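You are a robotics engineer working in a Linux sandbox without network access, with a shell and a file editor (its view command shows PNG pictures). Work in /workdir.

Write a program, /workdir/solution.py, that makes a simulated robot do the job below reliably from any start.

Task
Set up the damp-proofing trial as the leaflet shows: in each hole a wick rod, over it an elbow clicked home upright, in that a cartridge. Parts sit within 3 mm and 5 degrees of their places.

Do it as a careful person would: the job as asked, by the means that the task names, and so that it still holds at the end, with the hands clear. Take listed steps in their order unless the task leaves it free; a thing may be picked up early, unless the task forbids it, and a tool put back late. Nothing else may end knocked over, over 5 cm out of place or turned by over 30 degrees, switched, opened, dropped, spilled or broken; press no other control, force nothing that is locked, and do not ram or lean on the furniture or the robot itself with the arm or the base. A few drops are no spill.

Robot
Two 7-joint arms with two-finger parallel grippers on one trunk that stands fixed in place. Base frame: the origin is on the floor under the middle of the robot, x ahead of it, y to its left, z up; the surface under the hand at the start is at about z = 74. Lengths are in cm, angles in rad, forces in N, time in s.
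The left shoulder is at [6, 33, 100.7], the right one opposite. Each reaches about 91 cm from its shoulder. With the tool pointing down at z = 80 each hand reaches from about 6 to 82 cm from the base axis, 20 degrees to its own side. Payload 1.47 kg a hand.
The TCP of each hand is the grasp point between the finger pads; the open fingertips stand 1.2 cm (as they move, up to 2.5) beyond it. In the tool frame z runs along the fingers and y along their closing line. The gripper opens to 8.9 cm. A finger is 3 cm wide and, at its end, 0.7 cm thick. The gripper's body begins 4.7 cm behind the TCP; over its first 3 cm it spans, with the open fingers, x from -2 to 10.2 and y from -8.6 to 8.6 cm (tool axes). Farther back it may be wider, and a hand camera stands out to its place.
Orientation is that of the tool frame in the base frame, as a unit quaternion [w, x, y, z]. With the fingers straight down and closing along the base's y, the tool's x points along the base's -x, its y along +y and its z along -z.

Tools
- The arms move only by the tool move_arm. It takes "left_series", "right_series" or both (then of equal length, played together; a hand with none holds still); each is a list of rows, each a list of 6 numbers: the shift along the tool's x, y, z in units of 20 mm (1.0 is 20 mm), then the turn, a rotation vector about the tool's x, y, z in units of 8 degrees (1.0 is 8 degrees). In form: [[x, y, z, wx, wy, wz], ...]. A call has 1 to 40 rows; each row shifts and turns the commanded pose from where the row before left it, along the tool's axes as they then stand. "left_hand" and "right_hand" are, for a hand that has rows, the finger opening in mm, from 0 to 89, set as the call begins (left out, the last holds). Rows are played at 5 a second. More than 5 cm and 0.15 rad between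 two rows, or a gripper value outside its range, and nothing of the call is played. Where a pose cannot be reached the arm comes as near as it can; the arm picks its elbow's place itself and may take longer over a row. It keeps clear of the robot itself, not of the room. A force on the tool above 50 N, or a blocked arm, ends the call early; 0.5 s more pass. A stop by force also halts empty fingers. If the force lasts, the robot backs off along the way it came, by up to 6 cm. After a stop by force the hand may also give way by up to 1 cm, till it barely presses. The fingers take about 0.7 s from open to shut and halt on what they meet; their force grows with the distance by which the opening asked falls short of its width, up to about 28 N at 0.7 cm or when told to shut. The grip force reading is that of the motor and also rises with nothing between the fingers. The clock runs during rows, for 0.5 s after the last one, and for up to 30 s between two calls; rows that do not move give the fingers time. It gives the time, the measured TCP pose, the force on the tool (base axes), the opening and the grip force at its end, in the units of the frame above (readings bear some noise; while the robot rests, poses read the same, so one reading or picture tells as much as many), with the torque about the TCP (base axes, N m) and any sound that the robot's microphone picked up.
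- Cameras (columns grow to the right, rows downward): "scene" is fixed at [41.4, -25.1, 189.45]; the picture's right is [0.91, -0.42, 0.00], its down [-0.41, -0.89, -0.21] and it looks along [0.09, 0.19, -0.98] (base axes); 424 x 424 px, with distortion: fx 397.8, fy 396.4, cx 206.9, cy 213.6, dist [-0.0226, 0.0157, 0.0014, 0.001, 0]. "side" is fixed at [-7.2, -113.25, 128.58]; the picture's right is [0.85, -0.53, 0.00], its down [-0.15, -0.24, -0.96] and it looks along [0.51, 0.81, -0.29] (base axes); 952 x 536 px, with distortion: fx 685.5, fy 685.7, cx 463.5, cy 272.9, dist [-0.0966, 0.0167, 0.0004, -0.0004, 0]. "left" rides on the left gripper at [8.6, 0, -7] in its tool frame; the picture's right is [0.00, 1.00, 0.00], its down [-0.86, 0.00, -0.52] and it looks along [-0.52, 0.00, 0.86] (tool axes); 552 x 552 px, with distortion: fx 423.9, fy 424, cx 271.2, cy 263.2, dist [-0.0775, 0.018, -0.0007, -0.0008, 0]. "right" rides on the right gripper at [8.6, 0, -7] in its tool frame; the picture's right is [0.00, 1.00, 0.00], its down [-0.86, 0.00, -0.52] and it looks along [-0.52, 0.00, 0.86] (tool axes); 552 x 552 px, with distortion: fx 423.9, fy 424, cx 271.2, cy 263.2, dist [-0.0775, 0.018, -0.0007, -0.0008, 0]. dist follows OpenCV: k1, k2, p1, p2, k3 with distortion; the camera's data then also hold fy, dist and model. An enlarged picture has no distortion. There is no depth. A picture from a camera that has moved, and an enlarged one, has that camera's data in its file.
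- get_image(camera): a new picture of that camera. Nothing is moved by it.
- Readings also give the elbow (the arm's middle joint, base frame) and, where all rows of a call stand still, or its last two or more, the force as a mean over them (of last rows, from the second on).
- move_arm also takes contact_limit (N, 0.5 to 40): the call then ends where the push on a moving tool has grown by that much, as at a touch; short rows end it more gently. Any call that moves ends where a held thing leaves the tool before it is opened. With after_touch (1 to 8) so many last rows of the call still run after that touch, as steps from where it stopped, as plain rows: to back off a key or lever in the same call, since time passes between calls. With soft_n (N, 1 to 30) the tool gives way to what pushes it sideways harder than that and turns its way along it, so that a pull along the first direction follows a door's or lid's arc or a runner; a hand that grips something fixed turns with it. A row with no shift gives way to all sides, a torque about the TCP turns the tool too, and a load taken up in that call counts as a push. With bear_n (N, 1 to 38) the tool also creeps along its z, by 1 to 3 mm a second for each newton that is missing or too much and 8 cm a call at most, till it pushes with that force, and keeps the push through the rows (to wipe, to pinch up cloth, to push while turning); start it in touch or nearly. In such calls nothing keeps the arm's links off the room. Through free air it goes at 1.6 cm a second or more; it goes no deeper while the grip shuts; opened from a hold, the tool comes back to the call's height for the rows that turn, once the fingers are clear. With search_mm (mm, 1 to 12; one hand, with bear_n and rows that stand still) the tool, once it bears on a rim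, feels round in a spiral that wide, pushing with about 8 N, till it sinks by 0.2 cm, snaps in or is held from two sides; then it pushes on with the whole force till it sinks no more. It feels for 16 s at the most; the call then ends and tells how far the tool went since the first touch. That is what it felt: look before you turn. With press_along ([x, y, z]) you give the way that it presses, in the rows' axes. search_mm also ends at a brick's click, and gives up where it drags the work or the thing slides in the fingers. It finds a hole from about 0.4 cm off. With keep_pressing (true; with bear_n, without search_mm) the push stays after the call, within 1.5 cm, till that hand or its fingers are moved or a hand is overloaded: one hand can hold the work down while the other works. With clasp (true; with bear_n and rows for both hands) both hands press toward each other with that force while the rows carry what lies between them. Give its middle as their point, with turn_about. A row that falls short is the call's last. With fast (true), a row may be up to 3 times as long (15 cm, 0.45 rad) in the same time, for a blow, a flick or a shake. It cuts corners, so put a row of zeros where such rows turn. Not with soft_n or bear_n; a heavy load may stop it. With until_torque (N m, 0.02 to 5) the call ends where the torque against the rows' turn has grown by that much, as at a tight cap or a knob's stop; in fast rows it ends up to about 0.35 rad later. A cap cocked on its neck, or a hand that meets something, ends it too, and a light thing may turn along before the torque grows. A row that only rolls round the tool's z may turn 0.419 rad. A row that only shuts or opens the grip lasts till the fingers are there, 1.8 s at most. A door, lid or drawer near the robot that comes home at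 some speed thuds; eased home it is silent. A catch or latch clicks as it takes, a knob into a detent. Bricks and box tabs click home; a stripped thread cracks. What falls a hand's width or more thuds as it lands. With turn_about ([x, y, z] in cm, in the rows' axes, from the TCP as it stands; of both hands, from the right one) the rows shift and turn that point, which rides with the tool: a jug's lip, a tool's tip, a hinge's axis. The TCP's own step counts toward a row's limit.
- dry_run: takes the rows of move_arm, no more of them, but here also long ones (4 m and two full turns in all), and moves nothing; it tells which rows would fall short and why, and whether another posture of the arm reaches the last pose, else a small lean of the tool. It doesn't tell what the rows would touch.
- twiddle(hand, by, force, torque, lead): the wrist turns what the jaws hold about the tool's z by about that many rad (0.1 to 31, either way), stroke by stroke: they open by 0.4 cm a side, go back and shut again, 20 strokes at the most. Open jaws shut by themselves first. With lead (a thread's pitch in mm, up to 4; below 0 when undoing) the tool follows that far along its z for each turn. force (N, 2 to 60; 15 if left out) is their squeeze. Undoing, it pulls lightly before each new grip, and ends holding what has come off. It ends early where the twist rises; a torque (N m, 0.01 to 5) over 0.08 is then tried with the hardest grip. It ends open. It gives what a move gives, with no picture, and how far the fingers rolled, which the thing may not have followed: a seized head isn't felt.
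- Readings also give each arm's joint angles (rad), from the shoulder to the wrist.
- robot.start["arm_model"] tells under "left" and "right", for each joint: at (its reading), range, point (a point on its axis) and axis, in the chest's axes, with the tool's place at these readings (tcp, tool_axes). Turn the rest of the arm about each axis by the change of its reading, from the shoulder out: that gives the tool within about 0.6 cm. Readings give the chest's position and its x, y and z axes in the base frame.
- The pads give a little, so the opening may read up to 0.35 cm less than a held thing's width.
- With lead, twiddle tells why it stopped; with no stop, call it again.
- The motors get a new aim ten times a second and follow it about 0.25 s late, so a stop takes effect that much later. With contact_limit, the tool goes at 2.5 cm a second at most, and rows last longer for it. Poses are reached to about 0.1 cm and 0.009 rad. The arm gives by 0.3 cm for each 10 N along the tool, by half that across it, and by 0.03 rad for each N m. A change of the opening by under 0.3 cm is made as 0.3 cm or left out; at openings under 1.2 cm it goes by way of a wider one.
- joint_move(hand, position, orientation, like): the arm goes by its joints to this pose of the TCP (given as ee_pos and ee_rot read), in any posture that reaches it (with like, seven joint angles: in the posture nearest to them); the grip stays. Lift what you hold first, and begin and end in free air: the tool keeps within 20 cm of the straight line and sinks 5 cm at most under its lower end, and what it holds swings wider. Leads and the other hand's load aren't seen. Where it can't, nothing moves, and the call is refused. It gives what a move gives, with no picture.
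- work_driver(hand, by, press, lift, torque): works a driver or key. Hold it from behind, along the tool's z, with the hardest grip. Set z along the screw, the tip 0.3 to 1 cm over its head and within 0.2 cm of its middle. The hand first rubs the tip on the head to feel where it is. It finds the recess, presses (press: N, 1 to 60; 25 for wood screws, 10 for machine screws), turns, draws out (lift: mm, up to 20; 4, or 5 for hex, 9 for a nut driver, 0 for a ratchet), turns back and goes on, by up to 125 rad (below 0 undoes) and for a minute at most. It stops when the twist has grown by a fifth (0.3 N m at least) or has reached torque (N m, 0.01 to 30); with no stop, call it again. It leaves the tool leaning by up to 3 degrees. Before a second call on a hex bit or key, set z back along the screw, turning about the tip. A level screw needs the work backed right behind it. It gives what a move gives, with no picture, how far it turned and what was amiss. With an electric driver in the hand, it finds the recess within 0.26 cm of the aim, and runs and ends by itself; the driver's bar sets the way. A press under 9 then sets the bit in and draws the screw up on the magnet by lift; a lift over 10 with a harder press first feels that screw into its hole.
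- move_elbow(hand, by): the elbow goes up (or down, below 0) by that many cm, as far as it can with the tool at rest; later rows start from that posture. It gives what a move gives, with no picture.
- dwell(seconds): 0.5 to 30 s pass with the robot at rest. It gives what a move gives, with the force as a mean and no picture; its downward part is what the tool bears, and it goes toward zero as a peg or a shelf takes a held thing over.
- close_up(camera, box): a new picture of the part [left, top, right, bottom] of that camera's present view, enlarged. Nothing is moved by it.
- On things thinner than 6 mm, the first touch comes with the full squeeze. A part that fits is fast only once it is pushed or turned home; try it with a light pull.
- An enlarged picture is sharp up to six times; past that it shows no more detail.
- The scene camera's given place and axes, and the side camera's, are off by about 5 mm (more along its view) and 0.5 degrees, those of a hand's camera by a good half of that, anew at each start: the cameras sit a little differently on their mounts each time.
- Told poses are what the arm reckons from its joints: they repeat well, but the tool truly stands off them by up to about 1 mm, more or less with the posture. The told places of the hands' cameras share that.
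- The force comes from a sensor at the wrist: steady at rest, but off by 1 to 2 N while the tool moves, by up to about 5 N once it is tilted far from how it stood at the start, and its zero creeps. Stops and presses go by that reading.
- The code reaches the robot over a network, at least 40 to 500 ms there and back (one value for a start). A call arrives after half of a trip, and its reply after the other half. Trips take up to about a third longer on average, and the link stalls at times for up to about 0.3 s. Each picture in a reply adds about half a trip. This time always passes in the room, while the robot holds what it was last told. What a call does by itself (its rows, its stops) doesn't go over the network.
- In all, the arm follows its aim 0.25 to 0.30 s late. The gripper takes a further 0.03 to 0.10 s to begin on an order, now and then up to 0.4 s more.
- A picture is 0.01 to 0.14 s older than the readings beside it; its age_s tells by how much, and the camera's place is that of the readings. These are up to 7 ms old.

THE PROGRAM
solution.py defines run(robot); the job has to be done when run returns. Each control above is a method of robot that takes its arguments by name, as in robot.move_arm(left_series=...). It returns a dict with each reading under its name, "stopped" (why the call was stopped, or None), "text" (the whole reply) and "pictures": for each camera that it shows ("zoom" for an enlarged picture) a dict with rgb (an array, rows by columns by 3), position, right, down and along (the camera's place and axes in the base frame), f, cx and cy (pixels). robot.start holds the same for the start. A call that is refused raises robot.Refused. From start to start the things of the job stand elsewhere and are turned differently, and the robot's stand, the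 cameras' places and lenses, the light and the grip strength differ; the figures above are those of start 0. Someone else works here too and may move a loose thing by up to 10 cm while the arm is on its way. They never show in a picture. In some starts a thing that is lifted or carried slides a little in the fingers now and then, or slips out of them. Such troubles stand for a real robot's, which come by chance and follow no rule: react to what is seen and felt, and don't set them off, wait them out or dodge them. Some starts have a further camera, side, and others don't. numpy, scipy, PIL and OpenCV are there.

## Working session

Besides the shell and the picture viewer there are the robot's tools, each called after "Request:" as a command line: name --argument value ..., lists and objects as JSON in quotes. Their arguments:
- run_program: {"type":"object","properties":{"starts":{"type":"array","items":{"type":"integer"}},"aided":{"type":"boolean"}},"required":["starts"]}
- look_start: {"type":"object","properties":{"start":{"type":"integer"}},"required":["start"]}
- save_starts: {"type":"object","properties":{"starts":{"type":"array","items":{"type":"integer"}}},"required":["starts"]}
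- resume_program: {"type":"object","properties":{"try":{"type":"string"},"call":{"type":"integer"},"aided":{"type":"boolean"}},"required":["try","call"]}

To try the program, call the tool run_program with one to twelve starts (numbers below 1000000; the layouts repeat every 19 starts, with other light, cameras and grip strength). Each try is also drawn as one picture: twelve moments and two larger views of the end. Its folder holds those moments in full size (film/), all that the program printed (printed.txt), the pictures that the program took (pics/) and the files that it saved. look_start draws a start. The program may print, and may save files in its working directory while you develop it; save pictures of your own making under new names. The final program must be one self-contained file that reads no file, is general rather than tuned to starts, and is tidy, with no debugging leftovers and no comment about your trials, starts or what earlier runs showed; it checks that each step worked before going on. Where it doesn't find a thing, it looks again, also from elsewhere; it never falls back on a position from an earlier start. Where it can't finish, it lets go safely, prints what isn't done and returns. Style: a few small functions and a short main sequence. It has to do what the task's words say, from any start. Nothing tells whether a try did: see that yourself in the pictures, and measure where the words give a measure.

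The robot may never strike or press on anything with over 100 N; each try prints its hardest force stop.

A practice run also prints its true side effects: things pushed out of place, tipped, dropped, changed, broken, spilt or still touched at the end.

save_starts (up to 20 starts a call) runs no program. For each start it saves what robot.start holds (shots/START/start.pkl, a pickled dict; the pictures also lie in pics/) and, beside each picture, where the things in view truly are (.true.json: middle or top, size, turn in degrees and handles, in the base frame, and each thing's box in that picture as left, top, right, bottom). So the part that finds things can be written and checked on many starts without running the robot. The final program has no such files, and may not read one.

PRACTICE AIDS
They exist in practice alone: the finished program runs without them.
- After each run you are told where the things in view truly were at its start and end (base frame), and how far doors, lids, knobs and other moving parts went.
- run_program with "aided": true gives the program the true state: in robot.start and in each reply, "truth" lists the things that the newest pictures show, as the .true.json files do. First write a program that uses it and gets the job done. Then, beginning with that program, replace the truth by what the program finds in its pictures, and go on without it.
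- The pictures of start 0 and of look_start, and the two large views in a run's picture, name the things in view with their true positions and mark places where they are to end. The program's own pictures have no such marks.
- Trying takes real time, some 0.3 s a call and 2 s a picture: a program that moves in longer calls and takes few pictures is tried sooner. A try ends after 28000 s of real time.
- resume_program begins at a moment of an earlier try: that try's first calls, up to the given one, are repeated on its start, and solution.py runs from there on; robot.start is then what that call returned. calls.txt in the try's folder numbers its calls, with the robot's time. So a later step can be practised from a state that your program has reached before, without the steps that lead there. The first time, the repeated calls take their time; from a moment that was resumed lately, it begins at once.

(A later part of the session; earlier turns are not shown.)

```bash
cd /workdir && cat build.py && python3 build.py && wc solution.py && sed -n 1,420p solution.py
```

```text
import sys,glob
def text(extra=()):
    return ''.join(open(f).read() for f in sorted(glob.glob('/workdir/src/[a-z]_*.py'))+list(extra))
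def module(extra=()):
    import types
    t=text(extra); open('/tmp/sol_mod.py','w').write(t)
    m=types.ModuleType('sol'); exec(compile(t,'/tmp/sol_mod.py','exec'),m.__dict__); return m
if __name__=='__main__':
    open('/workdir/solution.py','w').write(text(sys.argv[1:]))
 1705 10314 84864 solution.py
"""Damp-proofing trial: a wick rod, an elbow and a cartridge in each hole of the wall."""
import collections
import contextlib
import functools
import itertools

import cv2
import numpy as np
from scipy import ndimage
from scipy.spatial.transform import Rotation


# ---------------------------------------------------------------- poses (4 x 4, cm, degrees)

def frame(position=(0, 0, 0), turn=None):
    pose = np.eye(4)
    pose[:3, 3] = position
    if turn is not None:
        pose[:3, :3] = turn
    return pose


def shift(x=0.0, y=0.0, z=0.0):
    return frame((x, y, z))


def spin(axis, degrees):
    return frame(turn=Rotation.from_euler(axis, degrees, degrees=True).as_matrix())


def twist(vector):
    """The pose made of a shift and a rotation vector."""
    return frame(vector[:3], cv2.Rodrigues(np.asarray(vector[3:], float))[0])


def inverse(pose):
    return frame(-pose[:3, :3].T @ pose[:3, 3], pose[:3, :3].T)


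def place(pose, points):
    return np.asarray(points, float) @ pose[:3, :3].T + pose[:3, 3]


def turn_between(a, b):
    """Rotation vector, in base axes, that takes pose a's axes to pose b's."""
    return Rotation.from_matrix(b[:3, :3] @ a[:3, :3].T).as_rotvec()


def distance(a, b):
    return float(np.linalg.norm(a[:3, 3] - b[:3, 3]))


def angle(a, b):
    return float(np.degrees(np.linalg.norm(turn_between(a, b))))


def heading(vector):
    return float(np.degrees(np.arctan2(vector[1], vector[0])))


def wrapped(degrees):
    return (degrees + 180) % 360 - 180


def raised(pose, by):
    return shift(z=by) @ pose


def hand_pose(position=(0, 0, 0), yaw=0.0, tilt=0.0):
    """Fingers down and tilted forward toward the yaw's direction; the camera trails behind."""
    return frame(position) @ spin("z", yaw) @ spin("y", 180 - tilt)


def dotted(corners, step, least=1):
    """Evenly spaced points along a line with corners, without the first."""
    lengths = np.cumsum(np.r_[0, np.linalg.norm(np.diff(corners, axis=0), axis=1)])
    marks = np.linspace(0, lengths[-1], int(np.ceil(max(1, least, lengths[-1] / step))) + 1)[1:]
    return np.transpose([np.interp(marks, lengths, values) for values in np.transpose(corners)])


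def between(a, b, step=3.0, roll=0.0, bends=()):
    """Poses on the way from a to b, straight but for its bends; roll adds whole turns about the vertical."""
    turn = turn_between(a, b)
    total = np.linalg.norm(turn + (0, 0, 2 * np.pi * roll)) + 0.3 * abs(roll)
    points = dotted([a[:3, 3], *bends, b[:3, 3]], step, total / 0.13)
    parts = np.arange(1, len(points) + 1) / len(points)
    turns = Rotation.from_rotvec(np.outer(parts, (0, 0, 2 * np.pi * roll))) * Rotation.from_rotvec(np.outer(parts, turn))
    return [frame(point, axes @ a[:3, :3]) for point, axes in zip(points, turns.as_matrix())]


def rows_along(start, way):
    rows = []
    for before, after in zip([start] + way, way):
        step = inverse(before) @ after
        turn = Rotation.from_matrix(step[:3, :3]).as_rotvec(degrees=True)
        rows.append(np.r_[step[:3, 3] / 2, turn / 8].tolist())
    return rows


# ---------------------------------------------------------------- shapes

class Solid:
    """A convex piece of a shape: its corners, and the box or cylinder that wraps them."""

    def __init__(self, pose, corners, half, radius, colour):
        self.pose, self.half, self.radius, self.colour = pose, np.array(half), radius, colour
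        self.corners = place(pose, corners)

    def gap(self, points):
        """Distance of points from the solid, below zero inside it."""
        beyond = np.abs(place(inverse(self.pose), points)) - self.half
        across = np.hypot(*np.maximum(beyond[:, :2], 0).T) + np.minimum(beyond[:, :2].max(1), 0) - self.radius
        outside = np.hypot(np.maximum(across, 0), np.maximum(beyond[:, 2], 0))
        return outside + np.minimum(np.maximum(across, beyond[:, 2]), 0)

    def skin(self, step):
        """Points spread over the surface."""
        spans = [np.linspace(-h, h, int(np.ceil(2 * h / step)) + 1) for h in self.half]
        if self.radius:
            local = [(*(self.radius * way), z) for way in circle(8) for z in spans[2]]
        else:
            local = [p for p in itertools.product(*spans) if np.any(np.abs(p) >= self.half)]
        return place(self.pose, local)


def gaps(shape, pose, points):
    """Distance of each point from a shape."""
    local = place(inverse(pose), points)
    return np.min([solid.gap(local) for solid in shape], 0)


def circle(count):
    turns = np.linspace(0, 2 * np.pi, count, endpoint=False)
    return np.c_[np.cos(turns), np.sin(turns)]


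def box(xs, ys, zs, colour=None):
    spans = np.array([xs, ys, zs], float)
    half = np.abs(spans[:, 1] - spans[:, 0]) / 2
    return Solid(frame(spans.mean(1)), half * list(itertools.product((-1, 1), repeat=3)), half, 0, colour)


def drum(pose, profile, colour):
    """A turned solid about the pose's z; the profile lists heights with their radii."""
    low, high = profile[0][0], profile[-1][0]
    corners = [(*(radius * way), z - (low + high) / 2) for z, radius in profile for way in circle(40)]
    radius = max(radius for _, radius in profile)
    return Solid(pose @ shift(z=(low + high) / 2), corners, (0, 0, (high - low) / 2), radius, colour)


ALONG_X = spin("y", 90)
ROD = [drum(ALONG_X, [(-5.7, 0.46), (-5.52, 0.6), (5.52, 0.6), (5.7, 0.46)], "pale")]
ELBOW = [box((-1.355, 4.65), (-1.17, 1.17), (-1.16, 1.16), "blue"),
         drum(frame(), [(1.16, 1.36), (3.91, 1.36)], "blue"),
         drum(ALONG_X, [(4.65, 1.02), (5.78, 1.02), (5.93, 0.87)], "blue")]
CARTRIDGE = [drum(frame(), [(3.3, 1.1), (4.28, 2.1), (14.24, 2.1), (14.47, 1.93)], "label"),
             drum(frame(), [(0, 0.72), (0.4, 1.03), (3.3, 1.03)], "red")]
REST = [box((-4, 4), (-11.5, 11.5), (0, 0.7), "tan"),
        box((-3.9, -2.9), (-11.5, 11.5), (0.7, 1.7), "tan"),
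        box((2.9, 3.9), (-11.5, 11.5), (0.7, 1.7), "tan")]
RACK, RACK_FLOOR = [box((-16.5, 16.5), (-3, 3), (0, 2.8), "tan")], 0.35

TABLE_Z = 74.0
WALL = [box((0.1, 10.3), (-27.62, 27.62), (0, 14), "red")]
LEAFLET_STAND = [box((23, 50), (-25, 25), (0, 13)), box((26, 50), (-23, 23), (13, 24)), box((32, 50), (-23, 23), (24, 42))]
HOLES = [shift(0, y, 7) for y in (-20, -10, 0, 10, 20)]
MOUTHS = [[drum(hole @ shift(0.19, 0, 0.09) @ spin("y", 85.5), [(0, 1.09), (0.01, 1.09)], "dark")] for hole in HOLES]


def fingers(gap, layers):
    """Both fingers, from layers of half width, span outward from the pad and span back from the tip."""
    tip = fingertip(gap)
    return [box((-half, half), (side * (gap / 2 + inner), side * (gap / 2 + outer)), (tip - far, tip - near), "dark")
            for side in (-1, 1) for half, inner, outer, near, far in layers]


def fingertip(gap):
    """How far the fingertips stand beyond the TCP."""
    return np.sqrt(5.5 ** 2 - (gap / 2 - 0.9) ** 2) - 3.11


PADS = [(1.405, -0.02, 0.165, 0.07, 4.1), (1.49, 0.165, 0.765, 0, 4.2), (0.95, 0.5, 1.27, 1.09, 4.2)]
LINKS = [(1.7, 0, 1.9, 3.5, 8), (1.7, 0, 3.5, 4.3, 8), (1.2, 0, 5.1, 5.2, 10)]
PALM = [box((-2.1, 2.1), (-5.5, 5.5), (-7.9, -4.7)), box((-6.4, 4.2), (-6, 6), (-22, -7.9)),
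        box((7.3, 10.5), (-1.6, 1.6), (-10, -5.9)), box((2, 9), (-1.2, 1.2), (-13.5, -8.8))]


@functools.lru_cache(None)
def hand_skin(gap):
    """Points all over the gripper at this opening."""
    return np.vstack([solid.skin(1.0) for solid in fingers(gap, PADS)]
                     + [solid.skin(2.2) for solid in fingers(gap, LINKS) + PALM])


# ---------------------------------------------------------------- pictures

def ramp(values, low, high):
    return np.clip((values - low) / (high - low), 0, 1)


def tones(rgb):
    """Red against green, blue against green, and lightness, all as logarithms."""
    logs = np.log(cv2.GaussianBlur(rgb.astype(np.float32), (0, 0), 0.9) + 8)
    return logs[..., 0] - logs[..., 1], logs[..., 2] - logs[..., 1], logs[..., 1]


def colour_cast(pictures):
    """How a camera tints things, judged by the teal table top."""
    warm, cool, light = tones(np.vstack([picture["rgb"] for picture in pictures]))
    teal = (warm < np.percentile(warm, 15) + 0.06) & (cool < 0.22) & (light > 3.9)
    return np.median(warm[teal]) + 0.2, np.median(cool[teal]) - 0.02


def colour_maps(rgb, cast):
    """For each colour, how well every pixel has it."""
    warm, cool, light = tones(rgb)
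    warm, cool = warm - cast[0], cool - cast[1]
    blue, red = ramp(cool, 0.14, 0.28), ramp(warm, 0.2, 0.32)
    teal = ramp(-warm, 0.06, 0.13) * (1 - blue)
    lit = light[(teal > 0.5) & (light > 3.7)]
    light = light - np.percentile(lit if lit.size > 3000 else light, 65)
    wood = ramp(-cool, 0.12, 0.22) * ramp(light, -0.6, -0.3) * (1 - red)
    grey = (1 - np.maximum(teal, blue)) * ramp(cool, -0.22, -0.12) * (1 - ramp(warm, 0.08, 0.16))
    pale, grey = grey * ramp(light, -0.3, 0.3), grey * ramp(light, -0.6, -0.3)
    return {"blue": blue, "red": red, "teal": teal, "wood": wood, "tan": ramp(-cool, 0.08, 0.18),
            "dark": -1.5 * light, "pale": pale, "grey": grey, "label": np.maximum(grey, blue)}


def camera_pose(picture):
    return frame(picture["position"], np.transpose([picture["right"], picture["down"], picture["along"]]))


class View:
    """A picture without distortion, sorted by colour, with the place it was taken from."""

    def __init__(self, picture, pose, cast):
        self.pose = pose
        self.lens = np.array([[picture["f"], 0, picture["cx"]],
                              [0, picture.get("fy", picture["f"]), picture["cy"]], [0, 0, 1]])
        rgb = cv2.undistort(picture["rgb"], self.lens, np.array(picture.get("dist", np.zeros(5)), float))
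        self.rgb = cv2.GaussianBlur(rgb.astype(np.float32), (0, 0), 0.7)
        self.colours = colour_maps(rgb, cast)
        self.hidden, self.sizes, self.blockers = np.zeros(rgb.shape[:2], bool), None, None

    def project(self, points):
        local = place(inverse(self.pose), points) @ self.lens.T
        return local[..., :2] / np.maximum(local[..., 2:], 0.5)

    def spot(self, pixel, height):
        """Where the ray through a pixel meets a level plane."""
        ray = self.pose[:3, :3] @ np.linalg.solve(self.lens, (*pixel, 1))
        return self.pose[:3, 3] + ray * (height - self.pose[2, 3]) / min(ray[2], -0.05)

    def read(self, image, pixels, outside=0):
        """An image's values at an array of pixels."""
        pixels = np.asarray(pixels, np.float32)
        return cv2.remap(np.asarray(image, np.float32), pixels[..., 0], pixels[..., 1], cv2.INTER_LINEAR,
                         borderValue=(outside,) * 3)

    def cover(self, shape, pose, grow=0):
        """The pixels that a shape covers."""
        mask = np.zeros(self.hidden.shape, np.uint8)
        for solid in shape:
            hull = cv2.convexHull(np.round(self.project(place(pose, solid.corners))).astype(np.int32))
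            cv2.fillConvexPoly(mask, hull, 1)
            if grow:
                cv2.polylines(mask, [hull], True, 1, 2 * grow)
        return mask > 0

    def outline(self, solid, pose):
        """Points along a solid's outline, with their outward directions in the picture."""
        corners = place(pose, solid.corners)
        pixels = self.project(corners)
        order = cv2.convexHull(pixels.astype(np.float32), returnPoints=False)[:, 0]
        sides = pixels[np.roll(order, -1)] - pixels[order]
        lengths = np.linalg.norm(sides, axis=1) + 1e-6
        along = np.arange(1.5, lengths.sum(), max(3, lengths.sum() / 500))
        side = np.searchsorted(np.cumsum(lengths), along)
        rest = ((np.cumsum(lengths)[side] - along) / lengths[side])[:, None]
        points = rest * corners[order][side] + (1 - rest) * corners[np.roll(order, -1)][side]
        return points, sides[side][:, ::-1] * (1, -1) / lengths[side, None]

    def edges(self, shape, pose, reach, hidden):
        """For the visible outline points: point, direction, distance to the picture's edge, its strength."""
        steps = np.arange(-reach - 2, reach + 2.1, 0.5)
        found = [np.zeros((0, 7))]
        for solid in shape:
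            points, normals = self.outline(solid, pose)
            if not len(points):
                continue
            pixels = self.project(points)[:, None] + steps[:, None] * normals[:, None]
            covered = self.cover([other for other in shape if other is not solid], pose)
            seen = self.read(hidden, pixels, 1)[:, 2 * reach:2 * reach + 9].max(1) < 0.5
            seen &= self.read(covered, pixels)[:, 2 * reach + 7] < 0.5
            if self.blockers:
                rays = points + np.linspace(0.03, 0.6, 20)[:, None, None] * (self.pose[:3, 3] - points)
                seen &= gaps(*self.blockers, rays.reshape(-1, 3)).reshape(20, -1).min(0) > 0.04
            colour, rgb = self.read(self.colours[solid.colour], pixels), self.read(self.rgb, pixels)
            drop = np.clip(colour[:, :-8] - colour[:, 8:], 0, 1) * (self.read(hidden, pixels, 1)[:, 4:-4] < 0.5)
            slope = np.linalg.norm(rgb[:, 5:-3] - rgb[:, 3:-5], axis=2)
            score = drop * slope * np.exp(-(steps[4:-4] / reach) ** 2)
            best = score.argmax(1)
            near = (np.abs(np.arange(score.shape[1]) - best[:, None]) <= 3) * slope ** 3 + 1e-9
            strength = drop[np.arange(len(best)), best] * ramp(slope[np.arange(len(best)), best], 2, 8)
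            found.append(np.c_[points, normals, near @ steps[4:-4] / near.sum(1), strength][seen])
        return np.split(np.vstack(found), [3, 5, 6], axis=1)


def fit(shapes, pose, views, freedom, pivot=None, reaches=(10, 6, 4, 3, 3)):
    """Move shapes until their outlines lie on the pictures' edges; gives the pose and the share that does.

    The freedom tells how far they may shift along and turn about the pivot's axes. Views come with hidden pixels.
    """
    pivot = frame(pose[:3, 3]) if pivot is None else pivot
    scale, moved, share = np.r_[freedom[:3], np.radians(freedom[3:])], np.zeros(6), 0.0
    for reach in reaches:
        now = pivot @ twist(moved * scale) @ inverse(pivot) @ pose
        rows = []
        for (view, hidden), shape in itertools.product(views, shapes):
            points, normals, offsets, strengths = view.edges(shape, now, reach, hidden)
            local = place(inverse(view.pose), points)
            pull = np.c_[normals, -np.sum(normals * local[:, :2], 1) / local[:, 2]] * view.lens[0, 0] / local[:, 2:]
            pull = pull @ view.pose[:3, :3].T @ pivot[:3, :3]
            rows.append(np.c_[pull, np.cross(place(inverse(pivot), points), pull), offsets, strengths])
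        rows = np.vstack(rows)
        if len(rows) < 10:
            return pose, 0.0
        slopes, offsets, strengths = rows[:, :6] * scale, rows[:, 6], rows[:, 7]
        step = np.zeros(6)
        for width in np.geomspace(reach, reach / 4, 6):
            weighted = slopes.T * strengths / (1 + ((offsets - slopes @ step) / width) ** 2) ** 2 / reach
            step = np.linalg.solve(weighted @ slopes + np.eye(6), weighted @ offsets - moved)
        moved += step
        share = float(np.mean((np.abs(offsets - slopes @ step) < 2) & (strengths > 0.25)))
    return pivot @ twist(moved * scale) @ inverse(pivot) @ pose, share


# ---------------------------------------------------------------- the kinds of things

class Kind:
    """What is known beforehand about one kind of thing."""

    def __init__(self, name, shape, colour, girth, postures):
        self.name, self.shape, self.colour, self.girth, self.count = name, shape, colour, girth, 1
        self.skin = np.vstack([solid.skin(1.0) for solid in shape])
        self.middle = (self.skin.min(0) + self.skin.max(0)) / 2
        self.bulk = np.vstack([self.skin, 0.7 * self.middle + 0.3 * self.skin])
        self.size = np.ptp(self.skin, axis=0).max()
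        self.postures = [shift(z=TABLE_Z) @ posture for posture, _ in postures]
        self.restings = [shift(z=TABLE_Z) @ spin("z", yaw) @ posture for posture, yaws in postures for yaw in yaws]


class Part(Kind):
    """A kind of thing that goes into the wall: where it sits, from where it comes and how it may be held."""

    def __init__(self, name, shape, girth, postures, rolls, seat, way_in, turns, force, slack, back, grips, pinches):
        super().__init__(name, shape, shape[0].colour, girth, postures)
        self.count, self.seat, self.way_in, self.grips = len(HOLES), seat, np.array(way_in, float), grips
        self.force, self.slack, self.back, self.pinches = force, slack, back, pinches
        self.turns = [spin("z", yaw) for yaw in turns]
        slants = Rotation.from_euler("yz", list(itertools.product(range(-84, 85, 12), FULL_TURN)), degrees=True).as_matrix()
        self.attitudes = np.vstack([slants @ roll[:3, :3] for roll in rolls])

    def nearest_posture(self, pose):
        """The posture on the bare table that is most like a pose."""
        return max(self.postures, key=lambda posture: max((posture @ turn)[2, :3] @ pose[2, :3] for turn in self.turns))

    def levelled(self, pose):
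        """The pose on the bare table that is most like a pose."""
        posture = self.nearest_posture(pose)
        level = spin("z", heading(pose[:3, :3] @ posture[0, :3])) @ posture
        return frame((place(pose, self.middle) - place(level, self.middle)) * (1, 1, 0)) @ level


class Grip:
    """A point between the fingertips, laid on a point of the part; across is its place along their width."""

    def __init__(self, width, point, tilt, across=0.0, deeper=0.0, yaw=0.0, axes=None, cost=0.0, final=True):
        self.width, self.cost, self.final = width, cost, final
        self.pose = frame(point, axes) @ hand_pose(yaw=yaw, tilt=tilt) @ shift(across, 0, deeper - fingertip(width))


HALF_TURN, FULL_TURN, QUARTERS = range(0, 180, 6), range(0, 360, 15), range(0, 360, 90)
ROUND_X, ROUND_Z = np.c_[np.zeros(24), circle(24)], np.c_[circle(24), np.zeros(24)]
FLAT_Y, FLAT_Z = ROUND_X[::12], ROUND_X[6::12]
rack = Kind("rack", RACK, "wood", 1.8, [(frame(), HALF_TURN)])
rest = Kind("wick rest", REST, "wood", 1.0, [(frame(), HALF_TURN)])
rod = Part(
    "wick rod", ROD, 0.4, [(shift(z=0.6), HALF_TURN), (shift(z=2.0), HALF_TURN)], [frame()],
    seat=shift(2.92), way_in=(10.8, 0, 0), turns=(0, 180), force=10, slack=0.5, back=(-5.7, 0, 0),
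    grips=[Grip(1.2, (x, 0, z), tilt, 1.49, cost=cost + abs(x - 0.6) / 4, final=x + 0.6 * (tilt == 0) < 1)
           for z, tilt, cost in ((-0.75, 4, 0), (-0.35, 12, 0.1), (-0.36, 0, 0.5))
           for x in (0.6, 0.9, 0.1, -1, -2.5, -3.9)],
    pinches=[(1.2, (x, 0, 0), ROUND_X) for x in (0, -2, 2, -3.5, 3.5, -5, 5)])
elbow = Part(
    "elbow", ELBOW, 0.8, [(shift(z=1.175), FULL_TURN), (shift(z=1.2) @ spin("x", 87), FULL_TURN),
                          (shift(z=1.2) @ spin("x", -87), FULL_TURN), (shift(z=1.3) @ spin("y", -90), FULL_TURN)],
    [spin("x", roll) for roll in range(0, 360, 20)],
    seat=shift(-4.65), way_in=(6.2, 0, 0), turns=(0,), force=34, slack=0.7, back=(-1.35, 0, -0.3),
    grips=[Grip(2.35, (4.1, 0, -0.7), 4, 1.49)]
    + [Grip(2.7, (0, 0, 1.7), 0, yaw=yaw, cost=1, final=False) for yaw in range(0, 360, 30)]
    + [Grip(2.7, (0, 0, 2.5), tilt, yaw=yaw, cost=2, final=False) for yaw in (-90, 90) for tilt in (-45, 45)]
    + [Grip(2.35, (2.0, 0, 0.2), tilt, yaw=yaw, cost=2, final=False) for yaw, tilt in ((0, -45), (180, 45))],
    pinches=[(2.35, (x, y, z), closings) for x in (2.2, 3.2, 4.2) for aside in (-0.9, 0, 0.9)
             for y, z, closings in ((0, aside, FLAT_Y), (aside, 0, FLAT_Z))]
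    + [(2.7, (0, 0, 2.2), ROUND_Z), (2.7, (0, 0, 3.4), ROUND_Z), (2.0, (5.4, 0, 0), ROUND_X)])
cartridge = Part(
    "cartridge", CARTRIDGE, 1.5, [(frame(), [0]), (shift(z=2.1) @ ALONG_X, FULL_TURN)], [ALONG_X],
    seat=shift(-4.65, 0, 1.2), way_in=(0, 0, -5.5), turns=FULL_TURN, force=34, slack=1.5, back=(0, 0, 14.5),
    grips=[Grip(4.2, (0, 0, height), tilt, deeper=1, cost=abs(tilt) / 60 + cost)
           for height, cost, tilts in ((11.7, 0, (0, 15, -15, 30, -33, 45, 60)), (9.0, 0.1, (45, 60)), (12.9, 0.6, (15, -15)))
           for tilt in tilts]
    + [Grip(4.2, (0, 0, 9), -60, deeper=1, cost=2, final=False)],
    pinches=[(4.2, (0, 0, height), ROUND_Z) for height in (6, 9, 11, 13.5)])
END_GRIP = Grip(1.2, (-3.9, 0, -0.6), 4, 1.49)
PARTS = (rod, elbow, cartridge)


# ---------------------------------------------------------------- what stands on the table
```

```bash
cd /workdir && sed -n 420,860p solution.py
```

```text
ON_TABLE, ANY_WAY = (1, 1, 0.02, 0.05, 0.05, 8), (1, 1, 1, 10, 10, 10)
END_FOR_END = shift(z=17.8) @ spin("x", 180)
Sight = collections.namedtuple("Sight", "pose match filled shown away")


class Thing:
    def __init__(self, kind, pose, seen_from=np.inf):
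        self.kind, self.pose, self.seen_from = kind, pose, seen_from
        self.hole, self.match, self.setbacks, self.doubtful, self.propped = None, 1.0, 0, True, False

    def middle(self):
        return place(self.pose, self.kind.middle)


def overhead(views, colour, height):
    """A map of a colour on a level plane: one cell for each square centimetre of GROUND."""
    points = np.dstack([GROUND, np.full(GROUND.shape[:2], height)])
    return sum(view.read(view.colours[colour] * ~view.hidden, view.project(points)) for view in views)


GROUND = np.dstack(np.meshgrid(np.arange(0, 121.0), np.arange(-100, 101.0), indexing="ij"))


def find_wall(views):
    """The pose of the middle of the wall's front foot, or None."""
    votes = np.minimum(*[np.clip(overhead(views, "red", z) - overhead(views, "teal", z), -1, 1)
                         for z in (TABLE_Z + 1, TABLE_Z + 13.5)])
    guesses = []
    for yaw in range(-45, 46, 3):
        stamp = np.zeros((61, 61), np.float32)
        footprint = place(spin("z", yaw), WALL[0].corners - (5, 0, 0))[:, 1::-1]
        cv2.fillConvexPoly(stamp, cv2.convexHull(np.round(0.96 * footprint + 30).astype(np.int32)), 1)
        score = cv2.filter2D(votes, -1, stamp / stamp.sum(), borderType=cv2.BORDER_CONSTANT)
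        guesses.append((score.max(), *GROUND[np.unravel_index(score.argmax(), score.shape)], yaw))
    score, x, y, yaw = max(guesses)
    pose, share = fit([WALL], shift(x, y, TABLE_Z) @ spin("z", yaw) @ shift(-5), [(view, view.hidden) for view in views],
                      (3, 3, 0.01, 0.01, 0.01, 5), reaches=(20, 12, 8, 5, 3))
    return pose if score > 0.5 and share > 0.3 else None


def find_table(views):
    """The outline of the table top."""
    teal = cv2.morphologyEx((overhead(views, "teal", TABLE_Z) > 0.7).astype(np.uint8), cv2.MORPH_OPEN, np.ones((5, 5)))
    count, labels, stats, middles = cv2.connectedComponentsWithStats(teal)
    ours = [n for n in range(1, count) if stats[n, cv2.CC_STAT_AREA] > 60 and abs(middles[n, 0] - 100) < 60]
    return cv2.convexHull(GROUND[np.isin(labels, ours)].astype(np.float32))


class Bench:
    """The wall, the table and every thing on it, kept up to date from pictures."""

    def __init__(self, wall, table):
        self.wall, self.table, self.things, self.patches, self.failures = wall, table, [], [], []

    def all(self, kind):
        return [thing for thing in self.things if thing.kind is kind]

    def loose(self, kind):
        return [thing for thing in self.all(kind) if thing.hole is None]

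    def missing(self):
        return sum(max(0, kind.count - len(self.all(kind))) for kind in PARTS)

    def inland(self, point):
        """How far a point lies from the table's edge."""
        return cv2.pointPolygonTest(self.table, (float(point[0]), float(point[1])), True)

    def obstacles(self, ignore):
        standing = [(thing.kind.shape, thing.pose) for thing in self.things if thing not in ignore]
        return standing + [(WALL, self.wall), (LEAFLET_STAND, self.wall)]

    def clutter(self, ignore):
        """A map over GROUND of the height of what a falling part would strike; beyond the table it counts as high."""
        heights = np.full(GROUND.shape[:2], 15, np.float32)
        solids = [place(pose, solid.corners) for shape, pose in self.obstacles(ignore) for solid in shape]
        for corners in [np.insert(self.table[:, 0], 2, TABLE_Z, 1)] + solids:
            outline = cv2.convexHull(np.round(corners[:, :2] - GROUND[0, 0]).astype(np.int32)[:, ::-1].copy())
            cv2.fillConvexPoly(heights, outline, float(min(15, corners[:, 2].max() - TABLE_Z)))
        return cv2.dilate(heights, np.ones((7, 7)))

    def room(self, poses, skin, ignore=()):
        """The least distance, up to 3 cm, between a moving skin and the wall or the things."""
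        points, least = np.vstack([place(pose, skin) for pose in poses]), 3.0
        for shape, pose in self.obstacles(ignore):
            corners = place(pose, np.vstack([solid.corners for solid in shape]))
            near = points[np.all((points > corners.min(0) - least) & (points < corners.max(0) + least), 1)]
            if len(near):
                least = min(least, gaps(shape, pose, near).min())
        return min(least, 2 * (points[:, 2].min() - TABLE_Z))

    def hiding(self, view, kind, pose, itself=None):
        """The pixels where something else stands in front of a thing."""
        eye, hidden = view.pose[:3, 3], view.hidden.copy()
        away = np.linalg.norm(place(pose, kind.middle) - eye)
        for other in self.things:
            nearer = np.linalg.norm(other.middle() - eye) < away or kind.colour == "wood"
            if other is not itself and other.kind.colour != "wood" and nearer:
                hidden |= view.cover(other.kind.shape, other.pose, 3)
        sight = eye + np.linspace(0.3, 0.93, 15)[:, None, None] * (place(pose, kind.skin[::3]) - eye)
        if gaps(WALL, self.wall, sight.reshape(-1, 3)).min() < -0.3:
            hidden |= view.cover(WALL, self.wall, 4)
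        return hidden

    def examine(self, views, kind, pose, itself=None, freedom=ON_TABLE):
        """Fit a thing to pictures; a cartridge that does not stand on the table is tried both ways round."""
        sight = self.compare(views, kind, pose, itself, freedom)
        if kind is not cartridge or pose[2, 2] > 0.8 and freedom is ON_TABLE or sight.match < 0.4:
            return sight
        sights = [sight, self.compare(views, kind, sight.pose @ END_FOR_END, itself, freedom)]
        return max(sights, key=lambda each: each.match + 0.5 * min(0.5, redness(views, each.pose)))

    def compare(self, views, kind, pose, itself, freedom):
        masked = [(view, self.hiding(view, kind, pose, itself)) for view in views]
        shown = max(view.read(~hidden, view.project(place(pose, kind.skin))[None]).mean() for view, hidden in masked)
        if shown < 0.2:
            return Sight(pose, 0.0, 0.0, shown, np.inf)
        if kind is cartridge and freedom is ON_TABLE and pose[2, 2] > 0.99:
            freedom = (*freedom[:5], 0.01)
            if pose[2, 3] < TABLE_Z + 4 and not (itself and itself.propped and pose is itself.pose):
                pose = raised(pose, TABLE_Z + RACK_FLOOR * self.carries(rack, pose[:3, 3]) - pose[2, 3])
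        reaches = (16,) * (freedom is ANY_WAY) + (10, 6, 4, 3, 3)
        pose, share = fit([kind.shape], pose, masked, freedom, frame(place(pose, kind.middle)), reaches)
        filled = filling(masked, kind, pose)
        away = np.linalg.norm(place(pose, kind.middle) - views[0].pose[:3, 3]) / shown ** 2
        return Sight(pose, min(share * (1.5 if kind.colour == "wood" else 1), filled), filled, shown, away)

    def observe(self, views):
        """Follow the known things in pictures, forget those that are gone and add new ones."""
        for kind, view in itertools.product((rack, rest, cartridge, elbow, rod), views):
            for thing in self.loose(kind):
                if thing in self.things:
                    self.follow(view, thing)
            self.discover(view, kind)

    def follow(self, view, thing):
        kind, sight = thing.kind, self.examine([view], thing.kind, thing.pose, thing)
        closer = sight.away < 1.2 * thing.seen_from
        if kind in PARTS and sight.shown > 0.8 and sight.match < (0.92 if closer else 0.4):
            evidence, girth = self.unexplained(view, kind, thing)
            girth *= view.cover(kind.shape, thing.pose)
            if girth.max() > kind.girth:
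                sight = self.identify(view, kind, girth, evidence, max(0.62, sight.match + 0.05), thing) or sight
        moved = gaps(kind.shape, thing.pose, place(sight.pose, kind.skin)).max() > 0.8
        if sight.match > 0.6 and (closer or sight.shown > 0.9 and moved):
            thing.pose, thing.seen_from, thing.doubtful = sight.pose, sight.away, thing.doubtful or moved
            for double in self.overlapping(kind, thing.pose, thing):
                self.things.remove(double)
        if sight.shown > 0.6:
            thing.match = sight.match
            gone = sight.match < 0.4 and sight.filled < (0.6 if sight.shown > 0.85 else 0.3)
            if gone or not (thing.propped or self.possible(kind, thing.pose)):
                self.things.remove(thing)

    def unexplained(self, view, kind, itself=None):
        """How well each pixel shows a kind's colour with no known thing there, and how deep it lies in such a patch."""
        known = view.hidden | view.cover(LEAFLET_STAND, self.wall, 3)
        for thing in self.things:
            if thing is not itself and (thing.kind.colour != "wood" or kind.colour == "wood"):
                known |= view.cover(thing.kind.shape, thing.pose, 3)
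        colour = view.colours[kind.colour]
        evidence = (colour - view.colours["teal"] if kind.colour == "wood" else 2 * colour - 1) * ~known
        return evidence, cv2.distanceTransform((evidence > 0.2).astype(np.uint8), cv2.DIST_L2, 3) * self.pixel_size(view)

    def discover(self, view, kind):
        """Try to explain each patch of a kind's colour that no known thing accounts for."""
        evidence, girth = self.unexplained(view, kind)
        for _ in range(12):
            if girth.max() < kind.girth:
                break
            sight = self.identify(view, kind, girth, evidence, 0.62 if len(self.all(kind)) < kind.count else 0.8)
            seed = cv2.minMaxLoc(girth)[3]
            spot = view.spot(seed, TABLE_Z + 3)
            if not sight and kind in PARTS and self.inland(spot) > 0.5:
                self.patches.append((girth.max() / kind.girth, kind, spot))
            cv2.circle(girth, seed, int(max(2.0, 2 * kind.girth) / self.pixel_size(view)[seed[::-1]]), 0, -1)
            if sight:
                self.things.append(Thing(kind, sight.pose, sight.away))
                explained = view.cover(kind.shape, sight.pose, 3)
                evidence[explained], girth[explained] = 0, 0

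    def pixel_size(self, view):
        """The width of each pixel on the table, in cm; nothing where it does not show the table."""
        if view.sizes is None:
            rows, columns = np.indices(view.hidden.shape)
            fall = np.dstack([columns, rows, np.ones_like(rows)]) @ (view.pose[:3, :3] @ np.linalg.inv(view.lens))[2]
            sizes = (view.pose[2, 3] - TABLE_Z) / np.maximum(-fall, 0.05) / view.lens[0, 0]
            points = [(*corner, z) for corner in self.table[:, 0] for z in (TABLE_Z, TABLE_Z + 10)]
            over_table = view.cover([Solid(frame(), points, (0, 0, 0), 0, None)], frame())
            view.sizes = (sizes * (sizes < 0.2) * over_table).astype(np.float32)
        return view.sizes

    def identify(self, view, kind, girth, evidence, needed, itself=None):
        """The sight of a thing that best explains the thickest patch, if any matches well enough."""
        best, guesses = None, guess_poses(view, kind, np.array(cv2.minMaxLoc(girth)[3]), evidence)
        for pose in itertools.islice(filter(functools.partial(self.possible, kind), guesses), 4):
            sight = self.examine([view], kind, pose, itself)
            plausible = self.possible(kind, sight.pose) and not self.overlapping(kind, sight.pose, itself)
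            if sight.match > needed and sight.shown > (0.3 if kind is cartridge else 0.55) and plausible:
                best, needed = sight, sight.match + 0.05
        return best

    def locate(self, views, kind, near, itself=None):
        """Find a part near a point from several views, however it may lie; forget one that is not there."""
        def best_of(poses, freedom):
            return max([self.examine(views, kind, pose, itself, freedom) for pose in poses], key=lambda sight: sight.match)

        known = [itself.pose] if itself else []
        guesses = known + carve_poses(views, [self.unexplained(view, kind, itself)[0] for view in views], kind, near)
        if not guesses:
            return
        free, thing = best_of(guesses, ANY_WAY), itself or Thing(kind, None)
        resting = best_of(known * (not thing.propped) + [kind.levelled(free.pose)], ON_TABLE)
        propped = resting.match < free.match - 0.07
        pose, match = (grounded(kind, free.pose), free.match) if propped else resting[:2]
        if match > 0.6 and not self.overlapping(kind, pose, itself):
            thing.pose, thing.seen_from, thing.doubtful, thing.propped = pose, 36.0, False, propped
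            self.things += [thing] * (itself is None)
        elif itself and match < 0.45 and free.shown > 0.5:
            self.things.remove(itself)

    def overlapping(self, kind, pose, itself=None):
        """The known things of a kind that already fill some of this room."""
        near = [other for other in self.loose(kind) if other is not itself and distance(other.pose, pose) < kind.size]
        return [other for other in near if gaps(kind.shape, other.pose, place(pose, kind.bulk)).min() < -0.3]

    def carries(self, kind, point):
        """Whether a point lies over a thing of this kind."""
        return any(gaps(kind.shape, thing.pose, [(*point[:2], TABLE_Z)]).min() < 0.5 for thing in self.all(kind))

    def possible(self, kind, pose):
        """Whether a thing could rest like this."""
        middle, skin = place(pose, kind.middle), place(pose, kind.skin)
        if self.inland(middle) < 0.5 or gaps(WALL + LEAFLET_STAND, self.wall, skin).min() < -1:
            return False
        if kind is rod and self.all(rest):
            return self.carries(rest, middle) == (middle[2] > TABLE_Z + 1.3)
        return True


def filling(views, kind, pose):
    """How well a thing's outline is filled with its colours; the views come with their hidden pixels."""
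    areas = [(view.colours, view.cover(kind.shape[:1], pose) & ~hidden) for view, hidden in views]

    def inside(name):
        return np.concatenate([colours[name][area] for colours, area in areas] + [[0]])

    if kind.colour == "wood":
        return np.mean(np.maximum(inside("wood"), inside("pale")) - inside("teal"))
    return min(inside(kind.colour).mean(), 1.5 * inside("grey").mean() if kind is cartridge else 1)


def redness(views, pose):
    """How red the pictures are where a cartridge's nozzle should show."""
    areas = [view.cover(CARTRIDGE[1:], pose) & ~view.cover(CARTRIDGE[:1], pose) & ~view.hidden for view in views]
    return np.concatenate([view.colours["red"][area] for view, area in zip(views, areas)] + [[0]]).mean()


def grounded(kind, pose):
    """The pose, set onto the table if it nearly touches that."""
    above = min(place(pose, solid.corners)[:, 2].min() for solid in kind.shape) - TABLE_Z
    return raised(pose, -above) if above < 0.55 else pose


def guess_poses(view, kind, seed, evidence):
    """Resting poses of a thing that cover a pixel, those that agree best with the evidence first."""
    away = np.linalg.norm(view.spot(seed, TABLE_Z + kind.middle[2]) - view.pose[:3, 3])
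    scale = 44 * away / (kind.size * view.lens[0, 0])
    lens = np.float32([[scale, 0, 64 - scale * seed[0]], [0, scale, 64 - scale * seed[1]]])
    window = cv2.warpAffine(cv2.GaussianBlur(evidence, (0, 0), 0.4 / scale), lens, (129, 129))
    guesses = []
    for resting in kind.restings:
        middle, pixel = place(resting, kind.middle), seed
        for _ in range(2):
            pose, stamp = frame(view.spot(pixel, middle[2]) - middle) @ resting, np.zeros((65, 65), np.float32)
            for solid in kind.shape:
                corners = 8 * (scale * (view.project(place(pose, solid.corners)) - pixel) + 32)
                cv2.fillConvexPoly(stamp, cv2.convexHull(corners.astype(np.int32)), 1, shift=3)
            score = cv2.matchTemplate(window, stamp, cv2.TM_CCORR) - 1e4 * (1 - stamp[::-1, ::-1])
            pixel = seed + (np.array(cv2.minMaxLoc(score)[3]) - 32) / scale
        guesses.append((-score.max(), frame(view.spot(pixel, middle[2]) - middle) @ resting))
    return [pose for _, pose in sorted(guesses, key=lambda guess: guess[0])]


def carve_poses(views, evidences, kind, near):
    """Poses of a part that best fill the room which shows its colour in all views."""
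    origin, count = np.r_[near[:2] - 14, TABLE_Z], (71, 71, 66)
    cells = origin + 0.4 * np.indices(count).reshape(3, count[0], -1).transpose(1, 2, 0)
    votes = sum(view.read(evidence, view.project(cells)) for view, evidence in zip(views, evidences)).reshape(count)
    labels, found = ndimage.label(votes > 1.3)
    if not found:
        return []
    lump = labels == 1 + np.bincount(labels.ravel())[1:].argmax()
    votes = ndimage.gaussian_filter(votes, 1)
    body = np.vstack([solid.skin(1.5) for solid in kind.shape if solid.colour == kind.colour])
    spokes = (body - body.mean(0)) @ kind.attitudes.transpose(0, 2, 1)
    centres = np.argwhere(lump).mean(0) + list(itertools.product((-2, 0, 2), repeat=3))
    scores = np.array([ndimage.map_coordinates(votes, (centre + spokes / 0.4).T, order=0, cval=-3).mean(0) for centre in centres])
    return [frame(origin + 0.4 * centres[scores[:, n].argmax()], kind.attitudes[n]) @ frame(-body.mean(0))
            for n in np.argsort(-scores.max(0))[:14]]


# ---------------------------------------------------------------- the arms

WRIST, MAX_STRETCH = (0, 0, -24.7), 63.5
TOUCH, LOST = "as much as was asked", "left the tool"


def slant(hand):
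    """How far a hand is from pointing straight down; infinite if too far."""
    lean = np.degrees(np.arccos(np.clip(-hand[2, 2], -1, 1)))
    return lean / 60 + 4 * abs(hand[2, 1]) if lean < 63 and abs(hand[2, 1]) < 0.55 else np.inf


class Kinematics:
    """One arm's joints, to find out where it reaches and in which posture."""

    SWIVELS = np.array([-0.8, -0.5, -0.25, 0.0, 0.3, 0.6])

    def __init__(self, start, name):
        model = start["arm_model"][name]
        chest = frame(start["chest position"], np.transpose(start["chest axes"]))
        self.rest, self.limits = np.array(model["at"]), np.array(model["range"])
        self.axes = np.array(model["axis"]) @ chest[:3, :3].T
        self.points = place(chest, model["point"])
        self.tool = chest @ frame(model["tcp"], np.transpose(model["tool_axes"]))
        self.side = 1 if name == "left" else -1

    def forward(self, joints):
        """Tool places, axes and Jacobians for a batch of joint angles."""
        vectors = (joints - self.rest)[:, :, None] * self.axes
        turns = Rotation.from_rotvec(vectors.reshape(-1, 3)).as_matrix().reshape(-1, 7, 3, 3)
        turn, offset = np.tile(np.eye(3), (len(joints), 1, 1)), np.zeros((len(joints), 3))
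        axes, points = np.zeros_like(vectors), np.zeros_like(vectors)
        for j in range(7):
            axes[:, j], points[:, j] = turn @ self.axes[j], turn @ self.points[j] + offset
            turn = turn @ turns[:, j]
            offset = points[:, j] - turn @ self.points[j]
        tcp = turn @ self.tool[:3, 3] + offset
        jacobian = np.concatenate([np.cross(axes, tcp[:, None] - points), 30 * axes], 2)
        return tcp, turn @ self.tool[:3, :3], jacobian.transpose(0, 2, 1)

    def stretch(self, pose):
        """Distance from the shoulder to the wrist; the straight arm spans 64.9 cm."""
        hub = place(pose, WRIST) - self.points[0]
        along = hub @ pose[:3, 2]
        return float(np.hypot(along, np.linalg.norm(hub - along * pose[:3, 2]) - 7.6))

    def posture(self, pose):
        """Comfortable joint angles for a pose, or None."""
        if self.stretch(pose) > MAX_STRETCH:
            return None
        bearing = np.radians(heading(place(pose, (0, 0, -20)) - self.points[0]))
        joints = np.tile([0, -0.2, 0, 1.7, 0, 1.4, 0.0], (len(self.SWIVELS), 1))
        joints[:, 2] = self.SWIVELS
        joints[:, 0] = -self.side * bearing - self.SWIVELS
        _, turn, jacobian = self.forward(joints)
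        roll_axis = jacobian[:, 3:, 6] / 30
        joints[:, 6] = np.arctan2(np.sum(np.cross(turn[:, :, 0], pose[:3, 0]) * roll_axis, 1),
                                  turn[:, :, 0] @ pose[:3, 0])
        for _ in range(25):
            tcp, turn, jacobian = self.forward(joints)
            off = Rotation.from_matrix(pose[:3, :3] @ turn.transpose(0, 2, 1)).as_rotvec()
            error = np.c_[pose[:3, 3] - tcp, 30 * off]
            if np.abs(error).max() < 0.02:
                break
            jacobian[:, :, 2] = 0
            damped = jacobian @ jacobian.transpose(0, 2, 1) + 2 * np.eye(6)
            change = (jacobian.transpose(0, 2, 1) @ np.linalg.solve(damped, error[:, :, None]))[:, :, 0]
            joints += change / np.maximum(1, np.abs(change).max(1, keepdims=True) / 0.5)
        joints[:, 6] = (joints[:, 6] + np.pi) % (2 * np.pi) - np.pi
        room = np.minimum(joints - self.limits[:, 0], self.limits[:, 1] - joints)
        cost = np.abs(self.SWIVELS + 0.2) + np.maximum(0, 0.4 - room) @ (4, 4, 4, 4, 4, 4, 1.2)
        cost[(np.abs(error).max(1) > 0.1) | (room[:, :6].min(1) < 0.08)] = np.inf
        return np.clip(joints[cost.argmin()], *self.limits.T) if np.isfinite(cost.min()) else None

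    def bearing(self, pose):
        return heading(pose[:3, 3] - self.points[0])

    def winding(self, pose):
        """The hand's turn about the vertical, from 0 to 360 degrees between the ends of the last joint's range."""
        return (heading(pose[:3, 1]) - 90 - self.bearing(pose)) % 360

    def strain(self, pose):
        """How awkward a pose is; infinite if it is of no use."""
        stretch, from_trunk = self.stretch(pose), place(pose, WRIST)[0] - self.points[0, 0]
        if stretch > MAX_STRETCH or from_trunk < 15:
            return np.inf
        return slant(pose) + max(0, stretch - 55, 20 - from_trunk) / 6 + max(0, abs(self.winding(pose) - 180) - 140) / 60

    def within_reach(self, pose):
        """The pose, drawn toward the shoulder if it lies too far out."""
        back = (self.points[0] - pose[:3, 3]) * (1, 1, 0)
        for _ in range(40):
            if self.stretch(pose) > MAX_STRETCH - 0.5:
                pose = frame(back / np.linalg.norm(back)) @ pose
        return pose

    def whole_turns(self, start, goal, last_joint=None):
        """The whole turns about the vertical that keep the last joint in its range between two poses."""
        begin = self.winding(start)
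        if last_joint is not None:
            begin += 360 * round((180 + self.side * np.degrees(last_joint) - begin) / 360)
        ends = [end for end in self.winding(goal) + np.array([-360, 0, 360]) if abs(end - 180) < 186]
        needed = min(ends, key=lambda end: abs(end - begin)) - begin + self.bearing(goal) - self.bearing(start)
        return round((needed - np.degrees(turn_between(start, goal)[2])) / 360)


class Setback(Exception):
    """A step went wrong and has to be taken again."""


def insist(trouble):
    """Take any trouble, such as a move that ended early, as a setback."""
    if trouble:
        raise Setback(trouble)


class Arm(Kinematics):
    """One arm with its gripper and its camera."""

    def __init__(self, robot, name):
        super().__init__(robot.start, name)
        self.robot, self.name, self.reply = robot, name, robot.start
        self.cast, self.mount, self.camera_error, self.wall, self.snapped = (0, 0), frame(), frame(), None, False
        self.aim, self.rest_pose = self.pose, hand_pose((24, 50 * self.side, 112), 90 * self.side)

    def read(self, what):
        return np.array(self.reply[f"{self.name}_{what}"], float)

    @property
    def pose(self):
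        return frame(self.read("ee_pos"), Rotation.from_quat(np.roll(self.read("ee_rot"), -1)).as_matrix())

    @property
    def gap(self):
        return float(self.read("finger_gap"))

    @property
    def skin(self):
        return hand_skin(round(max(self.gap, 0), 1))
```

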